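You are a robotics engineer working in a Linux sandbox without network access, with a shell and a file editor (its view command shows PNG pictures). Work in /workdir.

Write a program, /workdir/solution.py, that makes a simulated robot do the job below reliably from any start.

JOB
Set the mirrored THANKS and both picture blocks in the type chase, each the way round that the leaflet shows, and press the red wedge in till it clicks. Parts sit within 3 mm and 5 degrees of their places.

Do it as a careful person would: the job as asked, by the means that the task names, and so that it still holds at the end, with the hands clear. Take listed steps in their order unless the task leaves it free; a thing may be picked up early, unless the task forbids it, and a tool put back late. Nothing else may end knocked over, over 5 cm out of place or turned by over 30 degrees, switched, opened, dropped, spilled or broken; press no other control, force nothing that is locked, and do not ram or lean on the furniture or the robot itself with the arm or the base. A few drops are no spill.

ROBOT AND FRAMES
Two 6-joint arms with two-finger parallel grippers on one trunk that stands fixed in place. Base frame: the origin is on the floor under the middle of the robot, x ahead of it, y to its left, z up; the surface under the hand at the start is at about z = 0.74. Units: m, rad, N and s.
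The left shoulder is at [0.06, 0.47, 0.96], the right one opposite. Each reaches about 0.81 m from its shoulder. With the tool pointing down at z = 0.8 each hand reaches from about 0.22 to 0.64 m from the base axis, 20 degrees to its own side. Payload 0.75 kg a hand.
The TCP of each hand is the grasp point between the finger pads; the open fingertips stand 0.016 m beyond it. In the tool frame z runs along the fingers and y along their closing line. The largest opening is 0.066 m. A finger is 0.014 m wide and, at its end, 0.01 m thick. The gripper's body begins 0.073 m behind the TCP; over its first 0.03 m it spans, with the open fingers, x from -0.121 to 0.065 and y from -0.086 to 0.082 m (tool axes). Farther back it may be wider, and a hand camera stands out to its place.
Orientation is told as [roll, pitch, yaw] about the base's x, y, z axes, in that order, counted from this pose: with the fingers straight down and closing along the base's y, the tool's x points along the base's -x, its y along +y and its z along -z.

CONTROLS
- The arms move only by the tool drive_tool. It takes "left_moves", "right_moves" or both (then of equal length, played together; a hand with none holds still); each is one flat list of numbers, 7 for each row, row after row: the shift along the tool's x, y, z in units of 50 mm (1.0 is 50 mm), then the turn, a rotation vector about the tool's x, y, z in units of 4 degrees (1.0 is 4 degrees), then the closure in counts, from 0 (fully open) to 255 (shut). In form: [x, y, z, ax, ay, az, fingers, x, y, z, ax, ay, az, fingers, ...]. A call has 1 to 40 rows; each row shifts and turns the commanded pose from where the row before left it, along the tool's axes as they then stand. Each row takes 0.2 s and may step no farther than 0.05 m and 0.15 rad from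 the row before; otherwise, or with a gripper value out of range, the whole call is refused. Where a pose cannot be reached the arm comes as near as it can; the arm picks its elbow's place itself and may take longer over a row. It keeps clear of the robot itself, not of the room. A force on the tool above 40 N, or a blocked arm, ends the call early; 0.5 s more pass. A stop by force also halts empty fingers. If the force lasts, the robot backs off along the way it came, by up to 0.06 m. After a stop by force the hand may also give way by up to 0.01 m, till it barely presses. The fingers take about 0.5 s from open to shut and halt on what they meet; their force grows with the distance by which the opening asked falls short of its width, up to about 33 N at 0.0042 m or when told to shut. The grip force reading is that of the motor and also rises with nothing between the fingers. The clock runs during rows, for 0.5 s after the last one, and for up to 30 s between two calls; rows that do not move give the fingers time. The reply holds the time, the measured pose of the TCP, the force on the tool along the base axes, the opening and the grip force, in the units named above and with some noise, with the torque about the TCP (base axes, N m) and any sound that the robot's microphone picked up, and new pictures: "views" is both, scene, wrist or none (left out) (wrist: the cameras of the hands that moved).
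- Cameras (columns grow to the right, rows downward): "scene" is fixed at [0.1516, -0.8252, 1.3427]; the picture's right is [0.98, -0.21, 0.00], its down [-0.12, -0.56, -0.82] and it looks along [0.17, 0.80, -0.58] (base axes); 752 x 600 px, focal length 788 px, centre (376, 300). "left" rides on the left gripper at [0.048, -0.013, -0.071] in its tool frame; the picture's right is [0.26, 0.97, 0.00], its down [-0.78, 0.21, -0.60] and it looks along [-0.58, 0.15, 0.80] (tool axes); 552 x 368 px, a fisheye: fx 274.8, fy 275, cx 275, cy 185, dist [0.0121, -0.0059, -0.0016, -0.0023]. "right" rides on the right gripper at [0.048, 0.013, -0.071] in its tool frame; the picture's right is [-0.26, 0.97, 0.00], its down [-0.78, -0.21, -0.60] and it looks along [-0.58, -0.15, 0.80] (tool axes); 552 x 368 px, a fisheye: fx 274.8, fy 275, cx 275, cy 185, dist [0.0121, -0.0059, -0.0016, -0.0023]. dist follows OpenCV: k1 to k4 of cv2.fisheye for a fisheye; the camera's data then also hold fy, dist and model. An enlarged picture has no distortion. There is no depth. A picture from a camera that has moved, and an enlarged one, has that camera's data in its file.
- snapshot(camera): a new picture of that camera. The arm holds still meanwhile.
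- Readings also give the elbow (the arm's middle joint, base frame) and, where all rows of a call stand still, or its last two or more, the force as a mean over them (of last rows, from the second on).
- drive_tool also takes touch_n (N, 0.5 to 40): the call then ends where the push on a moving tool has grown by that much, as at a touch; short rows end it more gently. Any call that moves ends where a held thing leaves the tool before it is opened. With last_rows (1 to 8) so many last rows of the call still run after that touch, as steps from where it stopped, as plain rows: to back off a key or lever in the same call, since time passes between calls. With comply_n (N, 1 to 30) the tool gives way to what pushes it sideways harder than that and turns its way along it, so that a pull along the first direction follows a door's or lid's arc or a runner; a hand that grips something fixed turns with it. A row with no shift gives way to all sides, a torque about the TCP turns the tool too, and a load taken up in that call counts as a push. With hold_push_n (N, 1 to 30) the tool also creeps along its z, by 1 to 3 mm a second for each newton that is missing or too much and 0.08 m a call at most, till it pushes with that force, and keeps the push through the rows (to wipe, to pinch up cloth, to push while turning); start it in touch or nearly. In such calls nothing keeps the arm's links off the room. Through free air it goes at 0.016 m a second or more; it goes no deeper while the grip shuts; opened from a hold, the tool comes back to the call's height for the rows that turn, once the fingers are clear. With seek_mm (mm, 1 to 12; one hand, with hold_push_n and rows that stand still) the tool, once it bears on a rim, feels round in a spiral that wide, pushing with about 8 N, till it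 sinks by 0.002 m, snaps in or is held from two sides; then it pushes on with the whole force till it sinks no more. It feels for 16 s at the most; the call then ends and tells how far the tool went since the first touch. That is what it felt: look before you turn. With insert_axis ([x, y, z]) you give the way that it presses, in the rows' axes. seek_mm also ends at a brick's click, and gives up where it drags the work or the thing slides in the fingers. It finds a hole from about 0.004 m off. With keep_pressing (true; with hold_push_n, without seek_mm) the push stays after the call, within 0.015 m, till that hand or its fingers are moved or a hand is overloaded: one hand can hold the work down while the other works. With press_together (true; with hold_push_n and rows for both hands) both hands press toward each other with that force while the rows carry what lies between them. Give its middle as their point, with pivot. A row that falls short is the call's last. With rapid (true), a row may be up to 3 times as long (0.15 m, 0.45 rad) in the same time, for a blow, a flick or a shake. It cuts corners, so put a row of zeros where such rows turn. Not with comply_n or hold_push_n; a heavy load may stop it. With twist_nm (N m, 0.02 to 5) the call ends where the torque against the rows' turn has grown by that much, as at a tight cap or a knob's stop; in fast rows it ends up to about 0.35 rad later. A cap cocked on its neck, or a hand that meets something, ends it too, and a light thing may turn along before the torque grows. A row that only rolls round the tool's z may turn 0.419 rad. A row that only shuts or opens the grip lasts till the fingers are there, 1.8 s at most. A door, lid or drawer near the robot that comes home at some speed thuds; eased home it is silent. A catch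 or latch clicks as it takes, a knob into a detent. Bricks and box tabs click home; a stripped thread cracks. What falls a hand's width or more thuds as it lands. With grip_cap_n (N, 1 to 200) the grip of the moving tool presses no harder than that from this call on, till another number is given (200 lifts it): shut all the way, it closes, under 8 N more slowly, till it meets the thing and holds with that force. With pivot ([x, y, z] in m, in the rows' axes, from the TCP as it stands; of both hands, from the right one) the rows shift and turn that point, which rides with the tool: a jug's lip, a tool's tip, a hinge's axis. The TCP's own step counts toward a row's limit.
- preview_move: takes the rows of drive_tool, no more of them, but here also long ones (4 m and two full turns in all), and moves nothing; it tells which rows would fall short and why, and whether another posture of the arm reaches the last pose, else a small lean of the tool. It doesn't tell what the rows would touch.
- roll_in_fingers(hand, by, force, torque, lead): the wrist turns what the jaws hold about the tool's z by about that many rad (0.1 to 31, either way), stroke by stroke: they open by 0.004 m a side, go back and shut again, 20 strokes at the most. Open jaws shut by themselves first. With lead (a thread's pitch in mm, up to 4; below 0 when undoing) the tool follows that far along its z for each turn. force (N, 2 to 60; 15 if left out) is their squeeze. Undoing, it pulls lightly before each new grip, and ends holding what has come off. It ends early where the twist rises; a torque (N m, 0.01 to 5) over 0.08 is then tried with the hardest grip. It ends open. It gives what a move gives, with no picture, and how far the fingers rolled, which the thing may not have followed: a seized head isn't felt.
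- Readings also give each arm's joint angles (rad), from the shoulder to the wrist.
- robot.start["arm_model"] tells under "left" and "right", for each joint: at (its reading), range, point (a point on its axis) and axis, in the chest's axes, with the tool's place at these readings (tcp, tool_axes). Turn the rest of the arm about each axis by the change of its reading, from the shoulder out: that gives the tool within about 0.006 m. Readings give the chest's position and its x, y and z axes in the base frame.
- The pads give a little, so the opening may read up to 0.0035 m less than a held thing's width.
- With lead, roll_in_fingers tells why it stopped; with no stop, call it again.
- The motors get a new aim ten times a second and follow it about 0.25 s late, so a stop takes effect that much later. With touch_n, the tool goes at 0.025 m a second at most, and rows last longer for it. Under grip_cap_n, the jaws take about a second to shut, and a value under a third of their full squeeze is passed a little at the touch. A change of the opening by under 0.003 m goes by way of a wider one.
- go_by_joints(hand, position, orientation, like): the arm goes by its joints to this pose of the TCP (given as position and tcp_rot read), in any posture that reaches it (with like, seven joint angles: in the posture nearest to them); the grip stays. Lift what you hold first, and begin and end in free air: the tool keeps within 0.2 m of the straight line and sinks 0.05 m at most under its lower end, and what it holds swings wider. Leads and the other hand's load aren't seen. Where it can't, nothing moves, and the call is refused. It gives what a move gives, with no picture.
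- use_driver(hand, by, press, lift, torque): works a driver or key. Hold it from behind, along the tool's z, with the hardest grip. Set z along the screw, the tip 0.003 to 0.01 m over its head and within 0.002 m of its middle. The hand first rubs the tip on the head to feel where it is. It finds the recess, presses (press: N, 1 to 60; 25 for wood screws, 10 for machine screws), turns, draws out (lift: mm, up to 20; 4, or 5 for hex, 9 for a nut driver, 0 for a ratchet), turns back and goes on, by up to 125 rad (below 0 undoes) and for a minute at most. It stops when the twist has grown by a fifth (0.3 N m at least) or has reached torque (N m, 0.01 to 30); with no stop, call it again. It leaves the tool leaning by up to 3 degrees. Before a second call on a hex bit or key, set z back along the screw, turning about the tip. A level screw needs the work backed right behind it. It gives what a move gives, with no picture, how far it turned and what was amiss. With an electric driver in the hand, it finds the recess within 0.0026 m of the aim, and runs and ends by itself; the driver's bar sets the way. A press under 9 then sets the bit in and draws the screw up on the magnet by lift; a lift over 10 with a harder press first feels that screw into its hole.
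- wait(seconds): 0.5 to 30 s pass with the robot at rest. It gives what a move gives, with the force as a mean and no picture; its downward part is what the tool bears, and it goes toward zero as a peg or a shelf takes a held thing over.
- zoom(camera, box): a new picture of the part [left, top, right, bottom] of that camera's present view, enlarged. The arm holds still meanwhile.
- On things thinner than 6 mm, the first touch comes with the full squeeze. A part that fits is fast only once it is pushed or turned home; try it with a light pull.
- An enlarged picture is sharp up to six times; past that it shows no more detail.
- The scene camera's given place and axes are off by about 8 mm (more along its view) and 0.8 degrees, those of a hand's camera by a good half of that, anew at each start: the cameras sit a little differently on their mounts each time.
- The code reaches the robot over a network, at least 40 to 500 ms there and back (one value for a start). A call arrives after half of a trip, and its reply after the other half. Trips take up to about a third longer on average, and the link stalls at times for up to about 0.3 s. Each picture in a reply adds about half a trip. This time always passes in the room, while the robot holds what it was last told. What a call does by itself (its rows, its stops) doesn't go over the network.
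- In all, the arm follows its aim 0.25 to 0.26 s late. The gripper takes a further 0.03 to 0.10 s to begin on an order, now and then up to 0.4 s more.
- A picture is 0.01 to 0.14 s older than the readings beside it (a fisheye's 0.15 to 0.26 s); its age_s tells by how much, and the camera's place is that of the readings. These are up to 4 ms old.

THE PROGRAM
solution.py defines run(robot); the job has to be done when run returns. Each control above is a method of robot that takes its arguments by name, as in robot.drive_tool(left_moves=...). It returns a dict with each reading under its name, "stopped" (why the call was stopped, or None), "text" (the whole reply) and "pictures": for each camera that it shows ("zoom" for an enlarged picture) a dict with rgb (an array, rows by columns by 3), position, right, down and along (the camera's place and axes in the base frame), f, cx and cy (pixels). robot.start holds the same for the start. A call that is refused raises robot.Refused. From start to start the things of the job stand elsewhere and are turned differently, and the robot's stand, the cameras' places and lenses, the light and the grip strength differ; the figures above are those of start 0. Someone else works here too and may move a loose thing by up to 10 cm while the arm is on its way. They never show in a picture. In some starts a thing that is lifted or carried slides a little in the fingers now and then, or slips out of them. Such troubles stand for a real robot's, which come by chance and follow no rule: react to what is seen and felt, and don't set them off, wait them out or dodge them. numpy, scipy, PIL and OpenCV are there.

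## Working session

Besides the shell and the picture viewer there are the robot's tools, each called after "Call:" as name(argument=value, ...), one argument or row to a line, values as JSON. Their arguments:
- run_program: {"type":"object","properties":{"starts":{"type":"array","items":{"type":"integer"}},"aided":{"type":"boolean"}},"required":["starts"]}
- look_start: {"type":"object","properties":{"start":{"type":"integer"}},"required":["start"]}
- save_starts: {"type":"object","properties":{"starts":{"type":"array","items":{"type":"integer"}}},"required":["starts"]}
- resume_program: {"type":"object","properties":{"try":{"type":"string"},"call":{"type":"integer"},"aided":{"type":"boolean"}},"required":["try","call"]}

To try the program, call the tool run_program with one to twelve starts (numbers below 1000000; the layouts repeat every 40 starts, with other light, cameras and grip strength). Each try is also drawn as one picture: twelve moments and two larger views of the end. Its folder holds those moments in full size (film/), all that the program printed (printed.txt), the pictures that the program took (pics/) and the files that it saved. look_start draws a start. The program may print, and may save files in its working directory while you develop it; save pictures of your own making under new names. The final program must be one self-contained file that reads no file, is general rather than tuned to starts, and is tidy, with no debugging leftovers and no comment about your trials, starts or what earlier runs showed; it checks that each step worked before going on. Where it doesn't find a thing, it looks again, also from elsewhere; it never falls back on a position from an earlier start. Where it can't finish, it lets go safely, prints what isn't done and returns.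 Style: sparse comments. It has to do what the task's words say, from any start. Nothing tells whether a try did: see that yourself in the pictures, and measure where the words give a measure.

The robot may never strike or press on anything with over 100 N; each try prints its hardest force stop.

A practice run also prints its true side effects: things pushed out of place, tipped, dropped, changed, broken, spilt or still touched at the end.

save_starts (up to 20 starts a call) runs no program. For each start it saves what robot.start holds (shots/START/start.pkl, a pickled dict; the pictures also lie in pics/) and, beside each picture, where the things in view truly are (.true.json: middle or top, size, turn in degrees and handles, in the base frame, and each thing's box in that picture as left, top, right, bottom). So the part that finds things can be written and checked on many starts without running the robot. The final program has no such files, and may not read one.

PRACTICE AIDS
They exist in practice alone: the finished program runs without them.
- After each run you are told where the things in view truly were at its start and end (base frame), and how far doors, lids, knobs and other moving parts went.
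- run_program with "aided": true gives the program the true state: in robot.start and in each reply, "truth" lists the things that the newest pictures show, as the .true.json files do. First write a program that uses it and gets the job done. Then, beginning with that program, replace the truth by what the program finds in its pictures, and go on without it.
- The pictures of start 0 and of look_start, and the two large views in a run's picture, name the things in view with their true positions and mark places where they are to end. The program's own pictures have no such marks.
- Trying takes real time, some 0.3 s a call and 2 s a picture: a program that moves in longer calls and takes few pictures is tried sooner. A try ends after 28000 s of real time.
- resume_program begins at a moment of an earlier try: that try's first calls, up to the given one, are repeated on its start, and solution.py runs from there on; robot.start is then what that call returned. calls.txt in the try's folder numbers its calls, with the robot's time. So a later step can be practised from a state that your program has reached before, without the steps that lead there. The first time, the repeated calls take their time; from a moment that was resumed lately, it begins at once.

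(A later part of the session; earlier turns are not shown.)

View /workdir/v/a.png

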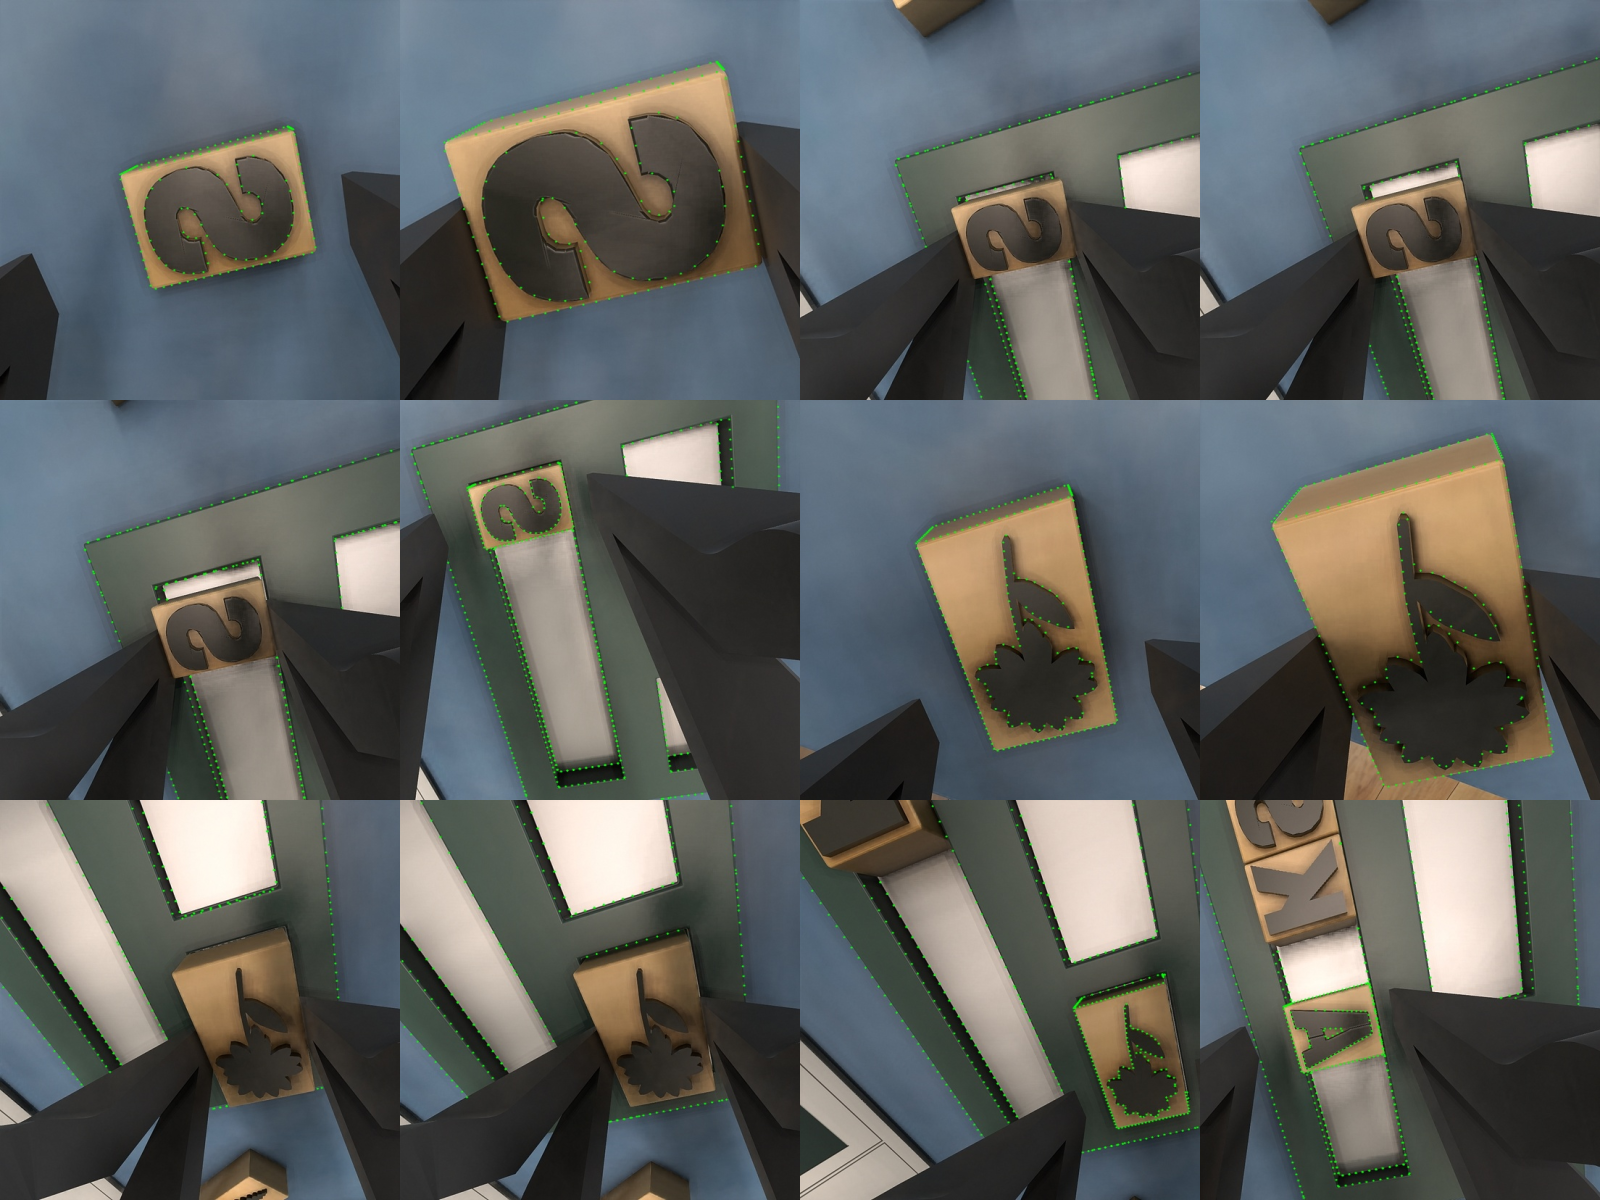

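```bash
cd /workdir; ls; ls dev dev/src runs; cat dev/build.sh; cat dev/lib.py; cat dev/src/a_geometry.py
```

```text
__pycache__
dev
pics
runs
shots
solution.py
start0
v
dev:
build.sh
cal1.pkl
cal1.py
cal2.py
common.py
geo1.py
geo2.py
glyph1.py
glyph2.py
harness.py
lag.py
lag2.py
lay.py
lay2.py
lib.py
polys.pkl
pose0.pkl
poses.pkl
rect.pkl
show1.py
show2.py
show3.py
show4.py
src
survey.py
t1.py
t2.pkl
t2.py
t3.py
t4.py
t5.py
t6.py
t7.py
t8.py
t9.py
trk.py
x1.py
x2.py

dev/src:
a_geometry.py
b_vision.py
c_arm.py

runs:
002_start1
004_start1
005_start0
006_start0
007_start0
008_start0
009_start0
010_start0
010_start11
010_start21
010_start40
011_start0
012_start0
013_start0
014_start33
#!/bin/bash
# usage: build.sh [extra files appended]
cd /workdir; cat dev/src/*.py "$@" > solution.py; python -m py_compile solution.py && wc -l solution.py
import sys,pickle,json,time,glob; sys.path.insert(0,'/workdir/dev')
for _f in sorted(glob.glob('/workdir/dev/src/*.py')): exec(compile(open(_f).read(),_f,'exec'))
from common import save,grid as mosaic,load
np.set_printoptions(precision=2,suppress=True,linewidth=200)
def campose(z):
    T=np.eye(4); u,_,vt=np.linalg.svd(np.array([z['right'],z['down'],z['along']],float).T); T[:3,:3]=u@vt; T[:3,3]=np.array(z['position'])*1000; return T
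def key(n): return n.split()[1].upper() if 'letter' in n else 'wedge' if 'wedge' in n else 'chase' if 'chase' in n else n.split()[0] if 'block' in n else n
def truepose(t): return flat(t['centre'][0]*1000,t['centre'][1]*1000,t['yaw']*DEG)
def draw(v,items,scene={},k=1):
    im=cv2.resize(v.rgb,None,fx=k,fy=k,interpolation=cv2.INTER_CUBIC)
    for n,p in items.items():
        l=v.outline(n,p,{**scene,**items})[0]
        for u in v.pixels(apply(p,l)): cv2.circle(im,(int(((u[0]+.5)*k-.5)*8),int(((u[1]+.5)*k-.5)*8)),6,(0,255,0),-1,cv2.LINE_AA,3)
    return im
"""Sets the mirrored THANKS, the two picture blocks and the red wedge in the type chase.

Lengths are in mm, angles in rad, poses are 4 x 4 matrices. The frame of a part or of the
chase has its origin in the middle of the underside; a part is the right way round when its
axes are those of the chase.
"""
import itertools
from collections import namedtuple

import cv2
import numpy as np
from numpy.linalg import inv, norm
from scipy.ndimage import map_coordinates
from scipy.optimize import least_squares
from scipy.spatial import ConvexHull
from scipy.spatial.transform import Rotation

DEG = np.pi / 180
TABLE_Z = 740.0
TIP = 16.0
CHASE_SIZE = (175.0, 115.9, 15.0)
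FLOOR_Z = 6.0
POCKETS = {'row': (-71.4, 71.45, -41.5, -10.35), 'fern': (-71.4, 9.48, 10.4, 43.6),
           'daisy': (20.27, 71.45, 10.4, 43.6)}
LETTERS = 'SKNAHT'
WOOD_Z, GLYPH_Z = 20.3, 23.0
SIZES = {'S': (20.5, 30, WOOD_Z), 'K': (22.5, 30, WOOD_Z), 'N': (21.8, 30, WOOD_Z),
         'A': (24.0, 30, WOOD_Z), 'H': (21.2, 30, WOOD_Z), 'T': (19.8, 30, WOOD_Z),
         'fern': (80.0, 32, WOOD_Z), 'daisy': (50.0, 32, WOOD_Z), 'wedge': (12.0, 30, 20.7)}
WEDGE_FOOT, WEDGE_KNEE = 5.0, 7.4

# Outlines of the raised faces, x,y in 0.1 mm; a semicolon begins a hole.
GLYPHS = {
    'S': '-20,125 -39,119 -64,103 -75,86 -82,69 -82,49 -29,49 -21,68 -9,76 5,76 20,70 25,60 22,47 '
         '13,41 -52,22 -74,3 -85,-23 -88,-49 -84,-70 -76,-91 -51,-116 -12,-126 38,-121 68,-104 '
         '85,-74 88,-39 33,-39 30,-59 22,-66 11,-70 -16,-67 -25,-62 -28,-53 -21,-42 -3,-34 '
         '38,-24 57,-14 75,4 86,38 84,72 67,103 36,122 13,125',
    'K': '-95,125 -33,21 -97,-125 -30,-125 9,-35 40,-68 40,-125 97,-125 97,125 40,125 40,23 -24,125',
    'N': '-94,125 -94,-125 -40,-125 39,-3 39,-125 94,-125 94,125 40,125 -39,3 -39,125',
    'A': '36,125 -36,125 -105,-125 -43,-125 -33,-90 34,-90 43,-125 105,-125; 1,52 21,-35 -20,-35',
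    'H': '-91,125 -91,-125 -33,-125 -33,-30 33,-30 33,-125 91,-125 91,125 33,125 33,34 -33,34 -33,125',
    'T': '-84,125 -84,63 -27,63 -27,-125 27,-125 27,63 84,63 84,125',
    'fern': '-375,-36 -348,-83 -323,-108 -301,-100 -287,-62 -261,-109 -228,-145 -206,-107 -201,-76 '
            '-164,-129 -147,-123 -133,-83 -106,-117 -91,-123 -67,-77 -34,-112 -8,-65 24,-100 52,-59 '
            '80,-80 102,-44 134,-70 160,-38 187,-51 208,-27 233,-37 253,-20 274,-26 294,-11 '
            '314,-19 376,5 329,27 311,22 296,38 271,30 253,49 227,38 207,63 179,47 161,75 140,66 '
            '129,49 107,89 80,78 68,111 57,122 35,107 17,81 3,123 -7,134 -28,117 -51,77 -64,112 '
            '-78,123 -101,108 -109,86 -118,120 -142,146 -182,81 -194,124 -214,142 -234,118 '
            '-257,70 -290,105 -308,98 -340,47 -345,2',
    'daisy': '219,28 186,42 199,66 197,82 178,84 142,71 140,109 126,130 105,116 84,133 64,102 '
             '43,108 35,98 35,72 43,46 -4,49 -39,31 -56,15 -45,2 -107,6 -60,36 -26,84 -16,109 '
             '-55,101 -90,83 -126,43 -140,12 -217,23 -220,14 -112,-9 16,-16 -6,-40 -16,-67 -1,-75 '
             '29,-73 23,-113 35,-134 64,-112 82,-122 97,-109 118,-123 138,-86 174,-100 181,-79 '
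             '173,-52 210,-36 193,-7 214,13'}

TABLE, GREEN, STEEL, WOOD = (100, 132, 170), (62, 88, 76), (205, 200, 195), (215, 178, 122)
METAL, RED, BLACK = (92, 92, 88), (195, 62, 52), (42, 42, 43)


class Trouble(Exception):
    """A step went wrong, and the scene has to be looked at anew."""


# ---------------------------------------------------------------- poses

def shift(x=0.0, y=0.0, z=0.0):
    pose = np.eye(4)
    pose[:3, 3] = x, y, z
    return pose


def turn(x=0.0, y=0.0, z=0.0):
    pose = np.eye(4)
    pose[:3, :3] = cv2.Rodrigues(np.array([x, y, z], float))[0]
    return pose


def nudge(step):
    return shift(*step[:3]) @ turn(*step[3:])


def offset(pose):
    return np.r_[pose[:3, 3], Rotation.from_matrix(pose[:3, :3]).as_rotvec()]


def blend(first, second, share):
    return first @ nudge(offset(inv(first) @ second) * share)


def flat(x, y, yaw=0.0):
    return shift(x, y, TABLE_Z) @ turn(z=yaw)


def yaw_of(pose):
    return np.arctan2(pose[1, 0] - pose[0, 1], pose[0, 0] + pose[1, 1])


def levelled(pose):
    return flat(pose[0, 3], pose[1, 3], yaw_of(pose))


def apply(pose, points):
    return np.asarray(points, float) @ pose[:3, :3].T + pose[:3, 3]


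def unit(vectors):
    return vectors / (norm(vectors, axis=-1, keepdims=True) + 1e-12)


def box(x0, x1, y0, y1, z0, z1):
    return np.array(list(itertools.product((x0, x1), (y0, y1), (z0, z1))), float)


DOWN = turn(y=np.pi)


# ---------------------------------------------------------------- shapes

class Shape:
    """Coloured convex solids, perhaps with a raised glyph, and points along all their edges."""

    def __init__(self, solids, glyph=None, spacing=1.5):
        self.solids, self.glyph, edges = [], None, []
        for corners, colour in solids:
            hull = ConvexHull(corners)
            self.solids.append((np.unique(hull.equations.round(5), axis=0), np.array(colour, float)))
            for i, j in itertools.combinations(range(len(hull.simplices)), 2):
                shared = sorted(set(hull.simplices[i]) & set(hull.simplices[j]))
                if len(shared) == 2 and hull.equations[i, :3] @ hull.equations[j, :3] < 0.99:
                    edges.append(corners[shared])
        if glyph:
            rings = [np.array([p.split(',') for p in ring.split()], np.int32) for ring in glyph.split(';')]
            self.glyph = np.zeros((400, 900), np.uint8)
            cv2.fillPoly(self.glyph, [ring + (450, 200) for ring in rings], 1)
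            for ring, z in itertools.product(rings, (WOOD_Z, GLYPH_Z)):
                ring = np.c_[ring / 10, np.full(len(ring), z)]
                edges += list(zip(ring, np.roll(ring, 1, axis=0)))
        points, tangents = [], []
        for a, b in edges:
            count = max(1, int(norm(b - a) / spacing))
            points += [a + (b - a) * (k + 0.5) / count for k in range(count)]
            tangents += [unit(b - a)] * count
        self.points, self.tangents = np.array(points), np.array(tangents)
        self.corners = np.concatenate([corners for corners, _ in solids])

    def cast(self, eye, rays, up):
        """Distance and colour at which rays from the eye meet the shape."""
        depth, colours = np.full(len(rays), np.inf), np.zeros((len(rays), 3))
        for planes, colour in self.solids:
            slope = rays @ planes[:, :3].T + 1e-12
            reach = -(planes[:, :3] @ eye + planes[:, 3]) / slope
            entries = np.where(slope < 0, reach, -np.inf)
            entry = entries.max(1)
            hit = (entry > 0) & (entry < depth) & (entry < np.where(slope > 0, reach, np.inf).min(1))
            light = np.where(planes[:, :3] @ up > 0.6, 1.0, 0.5)
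            depth[hit], colours[hit] = entry[hit], light[entries[hit].argmax(1), None] * colour
        if self.glyph is not None:
            for z in np.linspace(GLYPH_Z, WOOD_Z + 0.02, 6):
                reach = (z - eye[2]) / (rays[:, 2] + 1e-12)
                cell = np.clip((eye[:2] + reach[:, None] * rays[:, :2]) * 10 + (450.5, 200.5), 0, (899, 399))
                hit = self.glyph[cell[:, 1].astype(int), cell[:, 0].astype(int)] > 0
                hit &= (reach > 0) & (reach < depth)
                depth[hit], colours[hit] = reach[hit], np.multiply(METAL, 1.0 if z == GLYPH_Z else 0.6)
        return depth, colours


def part_shape(name):
    x, y, z = np.multiply(SIZES[name], (0.5, 0.5, 1))
    if name == 'wedge':
        foot = box(-WEDGE_FOOT / 2, WEDGE_FOOT / 2, -y, y, 0, 0)[::2]
        return Shape([(np.r_[box(-x, x, -y, y, WEDGE_KNEE, z), foot], RED)], spacing=0.8)
    return Shape([(box(-x, x, -y, y, 0, z), WOOD)], GLYPHS[name])


def chase_shape():
    x, y, z = np.multiply(CHASE_SIZE, (0.5, 0.5, 1))
    row, fern, daisy = POCKETS.values()
    bars = [(-x, x, -y, row[2]), (-x, x, row[3], fern[2]), (-x, x, fern[3], y),
            (-x, row[0], -y, y), (row[1], x, -y, y), (fern[1], daisy[0], row[3], y)]
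    solids = [(box(*bar, 0 if k != 1 else 1, z), GREEN) for k, bar in enumerate(bars)]
    solids += [(box(*pocket, FLOOR_Z - 0.1, FLOOR_Z), STEEL) for pocket in POCKETS.values()]
    return Shape(solids, spacing=3.0)


def finger_corners(side, opening, length):
    """One finger's end in the tool's frame."""
    return np.array([(x, side * (opening / 2 + y), TIP - s) for s in (0, length)
                     for x in (5 + 0.19 * s, -5 - 0.376 * s) for y in (0.106 * s, 1.7 + 0.457 * s)])


SHAPES = {name: part_shape(name) for name in SIZES}
SHAPES['chase'] = chase_shape()
SHAPES['tips'] = Shape([(finger_corners(side, 66.1, 22), BLACK) for side in (1, -1)], spacing=1.0)
SHAPES.update({side: Shape([(finger_corners(side, 0, 75), BLACK)], spacing=20) for side in (1, -1)})
```

```bash
cd /workdir; cat dev/src/b_vision.py; cat dev/src/c_arm.py
```

```text
# ---------------------------------------------------------------- seeing

def features(rgb):
    """Warmth, redness and a little brightness: what tells the materials apart in sun and shade."""
    r, g, b = np.moveaxis(np.asarray(rgb, np.float32), -1, 0)
    total = r + g + b + 90
    return np.stack([(r - b) / total, 0.6 * (r + b - 2 * g) / total, 0.13 * np.log(total)], -1)


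def render(scene, eye, rays):
    """Distance and colour along rays into a scene, which maps the names of shapes to poses."""
    depth, colours = np.full(len(rays), np.inf), np.tile(np.array(TABLE, float), (len(rays), 1))
    for name, pose in scene.items():
        near, seen = SHAPES[name].cast(apply(inv(pose), eye), rays @ pose[:3, :3], pose[2, :3])
        hit = near < depth
        depth[hit], colours[hit] = near[hit], seen[hit]
    return depth, colours


Fit = namedtuple('Fit', 'pose score count')


class View:
    """An enlarged picture with the pose of its camera."""

    def __init__(self, picture, camera):
        self.rgb, self.focal = picture['rgb'], picture['f']
        self.centre = np.array([picture['cx'], picture['cy']]) - 0.35
        self.features = features(cv2.GaussianBlur(self.rgb.astype(np.float32), (0, 0), 0.9))
        self.camera = camera

    @property
    def eye(self):
        return self.camera[:3, 3]

    def pixels(self, points):
        local = apply(inv(self.camera), points)
        return self.focal * local[..., :2] / np.maximum(local[..., 2:], 1e-6) + self.centre

    def rays(self, pixels):
        local = np.c_[(pixels - self.centre) / self.focal, np.ones(len(pixels))]
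        return unit(local) @ self.camera[:3, :3].T

    def inside(self, pixels):
        return ((pixels > 1) & (pixels < np.subtract(self.rgb.shape[1::-1], 2))).all(-1)

    def sample(self, pixels):
        where = [pixels[..., 1], pixels[..., 0]]
        return np.stack([map_coordinates(self.features[..., k], where, order=1, mode='nearest')
                         for k in range(3)], -1)

    def outline(self, name, pose, scene):
        """The shape's edge points that should show, their normals in the picture and the step in colour."""
        shape, scene = SHAPES[name], {**scene, name: pose}
        local, points = shape.points, apply(pose, shape.points)
        pixels = self.pixels(points)
        along = unit(self.pixels(points + 0.1 * shape.tangents @ pose[:3, :3].T) - pixels)
        distance = norm(points - self.eye, axis=1)
        keep = self.inside(pixels) & (render(scene, self.eye, unit(points - self.eye))[0] > distance - 0.4)
        local, pixels, normals = local[keep], pixels[keep], along[keep] @ [[0, 1], [-1, 0]]
        scale = self.focal / np.median(distance)
        far = max(0.6 * scale, 2.0)
        probes = pixels + np.array([-far, -0.15 * scale, 0.15 * scale, far])[:, None, None] * normals
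        seen = features(render(scene, self.eye, self.rays(probes.reshape(-1, 2)))[1]).reshape(4, -1, 3)
        steps = seen[2] - seen[1]
        size = norm(steps, axis=1)
        clean = np.maximum(norm(seen[0] - seen[1], axis=1), norm(seen[3] - seen[2], axis=1)) < 0.6 * size
        keep = clean & (size > 0.055)
        return local[keep], normals[keep], steps[keep], scale

    def profiles(self, pixels, normals, steps, reach):
        """How much of the expected step shows at each half pixel across the edges."""
        places = np.arange(-np.ceil(reach) - 1.5, np.ceil(reach) + 1.6, 0.5)
        seen = self.sample(pixels[:, None] + places[:, None] * normals[:, None])
        level = np.einsum('ijk,ik->ij', seen, steps) / (steps ** 2).sum(1, keepdims=True)
        return places[3:-3], level[:, 6:] - level[:, :-6]

    def fit(self, name, guess, slack, scene=None, reach=3.0, anchor=None):
        """Fits a shape to the picture's edges; slack is the doubt about the anchor, in its own axes."""
        pose, scene = guess, scene or {}
        anchor = guess if anchor is None else anchor
        ranges = [r for r in (reach, reach / 2, reach / 4) if r > 0.7] + [0.7, 0.5]
        for stage, span in enumerate(ranges):
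            local, normals, steps, scale = self.outline(name, pose, scene)
            if len(local) < 12:
                return Fit(guess, 0.0, 0)
            span = max(span * scale, 2.0)
            pixels = self.pixels(apply(pose, local))
            places, strength = self.profiles(pixels, normals, steps, span)
            rows, expected = np.arange(len(local)), np.zeros(len(local))
            if stage == 0:
                grid = np.linspace(-span, span, 31)
                moves = np.clip(np.array(list(itertools.product(grid, grid))) @ normals.T, -span, span)
                votes = np.clip(strength, 0, 0.5)[rows, np.rint((moves - places[0]) * 2).astype(int)].sum(1)
                expected = moves[votes.argmax()]
            near = np.exp(-((places - expected[:, None]) / (span * (0.5 if stage == 0 else 1.2))) ** 2)
            best = np.clip((strength * near).argmax(1), 1, len(places) - 2)
            before, peak, after = (strength[rows, best + k] for k in (-1, 0, 1))
            found = places[best] + np.clip(0.25 * (after - before) / np.maximum(2 * peak - before - after, 1e-3), -1, 1)
            edges = pixels + found[:, None] * normals
            trust = np.clip(peak / 0.4 - 0.2, 0, 1) / (0.6 * scale) ** 2
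            # Blur moves every edge toward its dark side; by how much is fitted along with the pose.
            bloom = np.clip(self.sample(edges + 2 * normals)[:, 2] - self.sample(edges - 2 * normals)[:, 2], -0.2, 0.2) / 0.2
            miss = expected - found
            for _ in range(4):
                weights = trust / (1 + (miss / max(0.2 * span, 0.5)) ** 2) ** 2
                now = self.pixels(apply(pose, local))
                slopes = np.array([((self.pixels(apply(pose @ nudge(step), local)) - now) * normals).sum(1) / 1e-4
                                   for step in np.eye(6) * 1e-4] + [bloom])
                miss = ((now - edges) * normals).sum(1)
                prior = 1 / np.square([*slack, 1.0])
                step = -np.linalg.solve(slopes * weights @ slopes.T + np.diag(prior),
                                        slopes @ (weights * miss) + prior * np.r_[offset(inv(anchor) @ pose), 0])
                pose, miss = pose @ nudge(step[:6]), miss + step @ slopes
        good = np.clip(peak / 0.25, 0, 1) * np.exp(-(miss / max(0.3 * scale, 1.0)) ** 2)
        return Fit(pose, good.mean(), len(local))


# ---------------------------------------------------------------- one arm

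LOWEST = np.array([-3.0, -1.75, 0.45, -3.0, 0.25, -2.98])
HIGHEST = np.array([3.0, 1.19, 2.9, 3.0, 2.15, 2.98])
DEAD_BAND = np.array([4.0, 12.3, 7.5, 2.1, 1.4, 5.7]) / 1000
SAG = 3.7e-5
TIPS_ON_TCP = shift(x=2.5)
ELBOW = (59.55, 300.0)
FOREARM, HAND = 300.0, 199.7


def reading(reply, hand):
    pose = shift(*np.multiply(reply[hand + '_position'], 1000))
    pose[:3, :3] = Rotation.from_euler('xyz', reply[hand + '_tcp_rot']).as_matrix()
    return pose @ DOWN


def told_camera(picture):
    pose = shift(*np.multiply(picture['position'], 1000))
    pose[:3, :3] = Rotation.from_matrix(np.transpose([picture[k] for k in ('right', 'down', 'along')])).as_matrix()
    return pose


class Arm:
    """An arm with what has been learnt of its joints' offsets and of its camera's seat."""

    def __init__(self, robot, hand):
        self.robot, self.hand = robot, hand
        self.side = 1 if hand == 'right' else -1
        self.shoulder = np.array([60.0, -470.0 * self.side, 960.0])
        self.lens = robot.start['pictures'][hand]
        self.told_mount = inv(reading(robot.start, hand)) @ told_camera(self.lens)
        self.mount = inv(TIPS_ON_TCP) @ self.told_mount
        self.errors = np.zeros(12)
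        self.aim, self.heading = None, np.zeros(6)
        self.closure = 0.0
        self.read(robot.start)

    def forward(self, q):
        s = self.side
        return (shift(*self.shoulder) @ turn(z=s * q[0]) @ turn(y=q[1]) @ shift(ELBOW[0], 0, ELBOW[1])
                @ turn(y=q[2]) @ shift(z=FOREARM) @ turn(z=s * q[3]) @ turn(y=q[4]) @ turn(z=s * q[5])
                @ shift(z=HAND))

    def inverse(self, pose):
        wrist = pose[:3, 3] - HAND * pose[:3, 2] - self.shoulder
        upper, crook = np.hypot(*ELBOW), np.arctan2(*ELBOW)
        bend = np.arccos(np.clip((wrist @ wrist - upper ** 2 - FOREARM ** 2) / (2 * upper * FOREARM), -1, 1))
        swing = np.arctan2(wrist[1], wrist[0])
        lift = (np.arctan2(np.hypot(*wrist[:2]), wrist[2])
                - np.arctan2(FOREARM * np.sin(bend), upper + FOREARM * np.cos(bend)))
        rest = inv(turn(z=swing) @ turn(y=lift + bend)) @ pose
        s = self.side
        return np.array([s * swing, lift - crook, bend + crook, s * np.arctan2(rest[1, 2], rest[0, 2]),
                         np.arccos(np.clip(rest[2, 2], -1, 1)), s * np.arctan2(rest[2, 1], -rest[2, 0])])

    def tool_at(self, q):
        return shift(*self.errors[9:]) @ self.forward(q + self.errors[:6]) @ TIPS_ON_TCP

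    def camera_at(self, q):
        return self.tool_at(q) @ shift(z=TIP) @ turn(*self.errors[6:9]) @ shift(z=-TIP) @ self.mount

    def joints_for(self, tool):
        return self.inverse(shift(*-self.errors[9:]) @ tool @ inv(TIPS_ON_TCP)) - self.errors[:6]

    def margin(self, q):
        """How far the nearest joint is from the end of its useful range."""
        return min((q - LOWEST).min(), (HIGHEST - q).min())

    def jacobian(self, q, point=(0, 0, 0)):
        here = apply(self.tool_at(q), point)
        return np.transpose([(apply(self.tool_at(q + step), point) - here) / 1e-5 for step in np.eye(6) * 1e-5])

    @property
    def tool(self):
        return self.tool_at(self.q)

    @property
    def fingers(self):
        return {side: self.tool @ shift(y=side * self.opening / 2) for side in (1, -1)}

    def read(self, reply):
        self.q = self.inverse(reading(reply, self.hand))
        self.opening = reply[self.hand + '_grip_width'] * 1000
        self.force = np.array(reply[self.hand + '_force'])
        self.reply = reply

    def play(self, aims, closure=None, rest=1, **options):
        """Sends the commanded pose through these joint angles."""
        self.closure = self.closure if closure is None else closure
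        rows, last = [], self.aim
        for aim in aims:
            whole = offset(inv(self.forward(last)) @ self.forward(aim))
            count = int(max(norm(whole[:3]) / 35, norm(whole[3:]) / 0.13)) + 1
            for q in np.linspace(last, aim, count + 1)[1:]:
                step = offset(inv(self.forward(last)) @ self.forward(q))
                rows.append(([*step[:3] / 50, *step[3:] / (4 * DEG), self.closure], q))
                last = q
        rows += [([0] * 6 + [self.closure], last)] * rest
        for first in range(0, len(rows), 40):
            batch = rows[first:first + 40]
            moves = [float(value) for row, _ in batch for value in row]
            self.read(self.robot.drive_tool(**{self.hand + '_moves': moves}, **options))
            self.aim = batch[-1][1]
            if self.reply['stopped']:
                self.aim = self.q
                return False
        return True

    def follow(self, path, **options):
        """Takes the joints along a path, allowing for their sag and friction."""
        aims, last = [], self.q
        for q in path:
            self.heading = np.clip(self.heading + (q - last) / 5e-4, -1, 1)
            aims.append(q + SAG * self.jacobian(q)[2] + self.heading * DEAD_BAND)
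            last = q
        return self.play(aims, **options)

    def line(self, goal, step=4.0):
        count = int(norm(goal[:3, 3] - self.tool[:3, 3]) / step) + 1
        return [self.joints_for(blend(self.tool, goal, (k + 1) / count)) for k in range(count)]

    def trim(self, goal, point=(0, 0, TIP), within=0.4, tries=5):
        """Closes in on a pose. The wrist only moves in jerks, so the big joints do the fine part."""
        for _ in range(tries):
            wrist = self.joints_for(goal)[3:] - self.q[3:]
            wrist[abs(wrist) < 0.007] = 0
            miss = apply(goal, point) - apply(self.tool, point)
            if norm(miss * (1, 1, 0.5)) < within and not wrist.any():
                break
            slopes = self.jacobian(self.q, point)
            change = np.r_[np.linalg.solve(slopes[:, :3], miss - slopes[:, 3:] @ wrist), wrist]
            change[abs(change) < 3e-4] = 0
            back = change * self.heading < 0
            fresh = self.q + change + SAG * self.jacobian(self.q)[2] + np.sign(change) * DEAD_BAND
            self.heading = np.where(change == 0, self.heading, np.sign(change))
            self.play([np.where(back, fresh, self.aim + change)])
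        return norm(apply(goal, point) - apply(self.tool, point))

    def jump(self, tool):
        """Goes by the joints through free air, which also makes the commanded pose known."""
        pose = self.forward(self.joints_for(tool))
        angles = Rotation.from_matrix((pose @ DOWN)[:3, :3]).as_euler('xyz')
        self.read(self.robot.go_by_joints(hand=self.hand, position=(pose[:3, 3] / 1000).tolist(),
                                          orientation=angles.tolist()))
        self.aim = self.q if self.reply['stopped'] else self.inverse(pose)

    def open_to(self, opening, **options):
        return self.play([], closure=float(np.clip(255 * (1 - opening / 66.1), 0, 255)), rest=3, **options)

    def zoom(self, points):
        """An enlarged picture that covers these points as far as the camera sees them."""
        local = apply(inv(self.camera_at(self.q)), points)
        angle = np.arctan2(norm(local[:, :2], axis=1), local[:, 2])
        radius = angle * np.polyval([*self.lens['dist'][::-1], 1], angle ** 2) * self.lens['f']
        pixels = unit(local[:, :2]) * radius[:, None] + (self.lens['cx'], self.lens['cy'])
        size = np.array(self.lens['rgb'].shape[1::-1])
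        low, high = np.clip(pixels.min(0), 0, size), np.clip(pixels.max(0), 0, size)
        extent = np.clip(0.92 * (high - low), 92, size)
        low = np.clip((low + high - extent) / 2, 0, size - extent)
        picture = self.robot.zoom(camera=self.hand, box=[int(v) for v in (*low, *(low + extent))])['pictures']['zoom']
        self.q = self.inverse(told_camera(picture) @ inv(self.told_mount))
        return View(picture, self.camera_at(self.q))

    def looking_at(self, point, distance, yaw, lean=(0, 0)):
        """The tool pose that has a point in the part of the picture which the fingers leave free."""
        pose = turn(*lean) @ turn(z=yaw) @ DOWN
        seen = apply(self.mount, unit(np.array([0, -0.42, 1])) * distance)
        return shift(*(point - apply(pose, seen))) @ pose

    def find_fingertips(self):
        """Measures where the camera sits relative to the open fingers."""
        tool = self.tool
        view = self.zoom(apply(tool, box(-12, 14, -45, 45, 5, TIP + 4)))
        view.camera = self.mount
        fits = [view.fit('tips', shift(*start), (8, 8, 8, 1e-3, 1e-3, 1e-3), reach=6, anchor=np.eye(4))
                for start in itertools.product((-7, 0, 7), (-7, 0, 7), (-6, 6))]
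        best = max(fits, key=lambda fit: fit.score)
        if best.score > 0.5:
            self.mount = shift(*-best.pose[:3, 3]) @ self.mount
        return best


def calibrate(sightings, chase):
    """Fits the arms' errors, and the chase's pose, to (arm, joints, chase as its camera saw it)."""
    arms = list(dict.fromkeys(arm for arm, _, _ in sightings))
    doubt = np.array([0.01, 0.01, 0.015, 0.04, 0.04, 0.05, 0.008, 0.008, 0.008, 3, 3, 3])

    def misses(values):
        pose, found = flat(*values[:3]), []
        for arm, errors in zip(arms, values[4:].reshape(-1, 12)):
            arm.errors = errors + np.r_[np.zeros(11), values[3]]
            found.append(errors / doubt)
        for arm, q, seen in sightings:
            miss = offset(inv(pose) @ arm.camera_at(q) @ seen) / (0.6, 0.6, 0.8, 0.003, 0.003, 0.002)
            found.append(miss / (1 + miss @ miss / 25) ** 0.4)
        return np.concatenate(found + [values[3:4] / 20])

    start = np.r_[chase[:2, 3], yaw_of(chase), 0, np.zeros(12 * len(arms))]
    values = least_squares(misses, start, x_scale=np.r_[10, 10, 0.03, 5, np.tile(doubt, len(arms))]).x
    misses(values)
    return flat(*values[:3])
```

```bash
cd /workdir; cat dev/harness.py; cat dev/x1.py; cat dev/lay.py; ls shots | head -50
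```

```text
import pickle
np.set_printoptions(precision=2,suppress=True,linewidth=200)
def key(n): return n.split()[1].upper() if 'letter' in n else 'wedge' if 'wedge' in n else 'chase' if 'chase' in n else n.split()[0] if 'block' in n else n
def truepose(t): return flat(t['centre'][0]*1000,t['centre'][1]*1000,t['yaw']*DEG)
def show(p): return offset(p)*[1,1,1,57.3,57.3,57.3]
def draw(v,items,scene={}):
    im=v.rgb.copy()
    for n,p in items.items():
        l=v.outline(n,p,{**scene,**items})[0]
        for u in v.pixels(apply(p,l)): cv2.circle(im,(int(u[0]*8),int(u[1]*8)),6,(0,255,0),-1,cv2.LINE_AA,3)
    return im
NPIC=[0]
def keep(tag,v,items={},scene={}):
    NPIC[0]+=1; cv2.imwrite(f'd{NPIC[0]:03d}_{tag}.jpg',draw(v,items,scene)[...,::-1])
def widefit(v,n,g,r,slack,reach=6,scene=None):
    F=[v.fit(n,shift(a,b,0)@g,slack,scene,reach=reach,anchor=g) for a in r for b in r]
    f=max(F,key=lambda f:f.score*min(1,f.count/80)); return v.fit(n,f.pose,slack,scene,reach=1.5,anchor=g)
def park(a): return shift(300,-470*a.side,1080)@DOWN
def setup(robot):
    T={key(t['name']):truepose(t) for t in robot.start['truth'] if key(t['name']) in SHAPES}
    arms=[Arm(robot,h) for h in ('right','left')]
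    for a in arms: a.jump(park(a))
    S=[]; chase=T['chase']
    for a in arms:
        guess=chase; first=True
        for y in (-200,-100,0,-300):
            a.follow([a.joints_for(shift(260,y*a.side,1010)@DOWN)],rest=3)
            f=a.find_fingertips(); print(a.hand,'tips',round(f.score,2),f.count,show(f.pose))
            if f.score>.5: break
        for yaw,lean in ((.8,(0,0)),(-.5,(.2,0)),(2.2,(.3,-.3)),(1.4,(-.1,-.3)),(.2,(.4,-.2)),(3,(.3,-.2))):
            for k in np.arange(0,.8,.1):
                d=unit(chase[:2,3]-a.shoulder[:2]); l=np.array([lean[0]*a.side,lean[1]])+k*np.array([d[1],-d[0]])
                for dist in range(250,600,20):
                    p=a.looking_at(chase[:3,3],dist,yaw*a.side,l)
                    if p[2,3]>TABLE_Z+270: break
                q=a.joints_for(p)
                if a.margin(q)>.05: break
            else: continue
            a.follow([q],rest=3)
            v=a.zoom(apply(guess,box(-110,110,-80,80,0,15)))
            f=widefit(v,'chase',guess,(-21,-7,7,21) if first else (-10,0,10),(30,30,30,.1,.1,.1),reach=10); first=False
            if f.score>.5: S.append((a,a.q,inv(v.camera)@f.pose)); guess=f.pose
        a.follow([a.joints_for(park(a))])
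    c=calibrate(S,chase); print('chase',show(inv(chase)@c))
    for a in arms: print(a.hand,a.errors[:9]/DEG,a.errors[9:])
    print('rms',np.sqrt(np.mean([show(inv(c)@a.camera_at(q)@s)**2 for a,q,s in S],0)),len(S))
    T['chase']=c
    return arms,T

def grasp(flip,tilt,z=10.5,x=0):
    return shift(x,0,z+5*abs(np.sin(tilt)))@turn(z=flip*np.pi)@DOWN@turn(y=tilt)@shift(z=-TIP)
def glide(a,goal,**kw):
    q1=a.joints_for(goal); t0=a.tool; n=int(max(norm(goal[:3,3]-t0[:3,3])/25,abs(q1-a.q).max()/.1))+1; path=[]
    for k in range(1,n+1):
        s=k/n; z=unit(t0[:3,2]*(1-s)+goal[:3,2]*s); p=np.eye(4); x=unit(np.cross([0,1,0],z)); p[:3,:3]=np.c_[x,np.cross(z,x),z]
        p[:3,3]=apply(t0,(-2.5,0,0))*(1-s)+apply(goal,(-2.5,0,0))*s
        q=a.joints_for(p@TIPS_ON_TCP); q[5]=a.q[5]*(1-s)+q1[5]*s; path.append(q)
    return a.follow(path,**kw)
def place_of(n):
    if n in POCKETS: p=POCKETS[n]; return shift((p[0]+p[1])/2,(p[2]+p[3])/2,FLOOR_Z)
    r=POCKETS['row']; o=list(LETTERS)+['wedge']
    return shift(r[0]+sum(SIZES[m][0] for m in o[:o.index(n)])+SIZES[n][0]/2,(r[2]+r[3])/2,FLOOR_Z)
def region(p,n,m): x,y,z=SIZES[n]; return apply(p,box(-x/2-m,x/2+m,-y/2-m,y/2+m,0,23))
def tr(a,n):
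    t=[t for t in a.reply.get('truth',[]) if key(t['name'])==n]
    return [(t[0]['centre'],t[0]['yaw'],t[0]['tilt'])] if t else None
def pick(a,n,T,G):
    hover=shift(z=35)@T[n]@G
    up=a.tool.copy(); up[2,3]=max(up[2,3],hover[2,3]+20); a.follow(a.line(up,15),rest=0)
    glide(a,shift(z=30)@hover,closure=255*(1-43/66.1)); a.follow(a.line(hover,10),rest=2)
    for k in range(2):
        v=a.zoom(region(T[n],n,15)); sc={**T,**a.fingers}
        f=widefit(v,n,T[n],(-6,0,6),(10,10,2,.005,.005,.1),reach=4,scene=sc); print(n,'seen',round(f.score,2),f.count,show(inv(T[n])@f.pose))
        keep('hover',v,{n:f.pose},sc); T[n]=f.pose
        if f.score>.5: break
    goal=T[n]@G
    a.follow(a.line(shift(z=16)@goal,8)); a.follow(a.line(goal)); print(' at',show(inv(goal)@a.tool),a.trim(goal,within=.8,tries=2))
    a.play([],closure=255,rest=4); print(' shut',a.opening,a.reply[a.hand+'_grasp_force'],a.force,show(inv(goal)@a.tool))
    held=inv(a.tool)@T[n]; held[1,3]=0; T.pop(n)
    a.follow(a.line(shift(z=35)@a.tool,8),rest=2)
    return inhand(a,n,held,T)[0]
def inhand(a,n,held,T,m=4):
    v=a.zoom(region(a.tool@held,n,m)); sc={**T,**a.fingers}
    f=v.fit(n,a.tool@held,(3,1,2,.01,.08,.01),sc); keep('held',v,{n:f.pose},sc)
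    print(' held',round(f.score,2),f.count,show(inv(a.tool@held)@f.pose),a.opening)
    return inv(a.tool)@f.pose,v
def lookc(a,n,held,T,rel):
    held,v=inhand(a,n,held,T,m=28); sc={**T,**a.fingers,n:a.tool@held}
    f=v.fit('chase',T['chase'],(5,5,2,.004,.004,.03),sc); keep('chase',v,{'chase':f.pose},sc)
    print(' chase',round(f.score,2),f.count,show(inv(T['chase'])@f.pose)); 
    for m in rel: T[m]=f.pose@rel[m]
    T['chase']=f.pose
    return held
def run(robot):
    arms,T=setup(robot); a=arms[0]; rel={}
    for n in ('S','K','daisy','A'):
        opts=[]
        for flip in (0,1):
            for tilt in (15,10,20,0):
                G=grasp(flip,tilt*DEG); m=min(a.margin(a.joints_for(p@G)) for p in (T[n],T['chase']@place_of(n)))
                if m>.1: opts.append(G)
        G=opts[0]; held=pick(a,n,T,G)
        P=place_of(n)@shift(x=0 if n in POCKETS else 4)
        glide(a,T['chase']@P@shift(z=30)@inv(held)); a.follow(a.line(T['chase']@P@shift(z=14)@inv(held)),rest=2)
        held=lookc(a,n,held,T,rel); err=lambda:show(inv(T['chase']@P)@a.tool@held)
        print(' before',err()); pt=held[:3,3]
        for k in range(4): a.trim(T['chase']@P@shift(z=11)@inv(held),pt,within=.3,tries=1); print(' trim',err(),a.force)
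        held=lookc(a,n,held,T,rel); print(' seen',err())
        for z in (9,7,5,3,1,-1):
            a.follow(a.line(T['chase']@P@shift(z=z)@inv(held),1.)); print(' down',z,err(),a.force,a.reply['stopped'])
        held=lookc(a,n,held,T,rel); print(' seen',err())
        if n in LETTERS:
            for x in (-2,-4,-6):
                a.follow(a.line(T['chase']@P@shift(x,0,1)@inv(held),1.)); print(' slide',x,err(),a.force)
        T[n]=a.tool@held
        a.open_to(38); a.follow(a.line(shift(z=40)@a.tool,6),rest=2)
        v=a.zoom(apply(T['chase'],box(-80,80,-50,50,15,15))); sc={**T,**a.fingers}
        c=v.fit('chase',T['chase'],(5,5,2,.004,.004,.03),sc); f=v.fit(n,T[n],(5,5,5,.1,.1,.1),sc); keep('after',v,{n:f.pose,'chase':c.pose},sc)
        print(' RESULT',c.score,f.score,show(inv(c.pose@place_of(n))@f.pose),show(inv(T['chase'])@c.pose)); rel[n]=inv(c.pose)@f.pose; T[n]=f.pose; T['chase']=c.pose
import sys; sys.path.insert(0,'dev')
from common import *
import glob
def layout(s):
    T={}
    for f in glob.glob(f'shots/{s}/pics/*.true.json'):
        for t in json.load(open(f))['things']: T.setdefault(t['name'] if 'pane' not in t['name'] and 'leaf' not in t['name'] else t['name']+str(t['centre']),t)
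    return T
W=dict(s=20.5,k=22.5,n=21.8,a=24.,h=21.2,t=19.8)
PL={};x=-71.4
for k,w in W.items(): PL[f'letter {k} block']=(x+w/2,-25.9); x+=w
PL['locking wedge']=(65,-25.9);PL['fern block']=(-31,27);PL['daisy block']=(45.9,27)
if __name__=='__main__':
    S=pickle.load(open('shots/0/start.pkl','rb'))
    for j in S['arm_model']['right']['joints'] if 'joints' in S['arm_model']['right'] else [S['arm_model']['right']]: print(j)
    for s in range(40):
        T=layout(s)
        if 'type chase' not in T: print(s,'nochase'); continue
        c=T['type chase']; Rc=Rz(np.radians(c['yaw'])); out=[]
        for n,xy in PL.items():
            P=np.r_[c['centre'][:2],.775]+Rc@np.r_[xy,0]/1000
            need=99
            for tl in range(0,46,5):
                ok=False
                for sy in (-.47,.47):
                    for sg in (1,-1):
                        w=P+.2*(Rc[:,0]*sg*np.sin(np.radians(tl))+np.array([0,0,1])*np.cos(np.radians(tl)))
                        ok|=np.linalg.norm(w-[.06,sy,.96])<.585
                if ok: need=tl;break
            out.append(need)
        print(s,c['centre'][:2],c['yaw'],out,[(t['centre'],t['size'],t['yaw'],t['tilt']) for n,t in T.items() if 'leaf' in n][:0],len([n for n in PL if n in T]))
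    print(set(''.join(ch for ch in n if ch.isalpha() or ch==' ') for s in range(40) for n in layout(s)))
0
1
10
11
12
13
14
15
16
17
18
19
2
20
21
22
23
24
25
26
27
28
29
3
30
31
32
33
34
35
36
37
38
39
4
5
6
7
8
9
```

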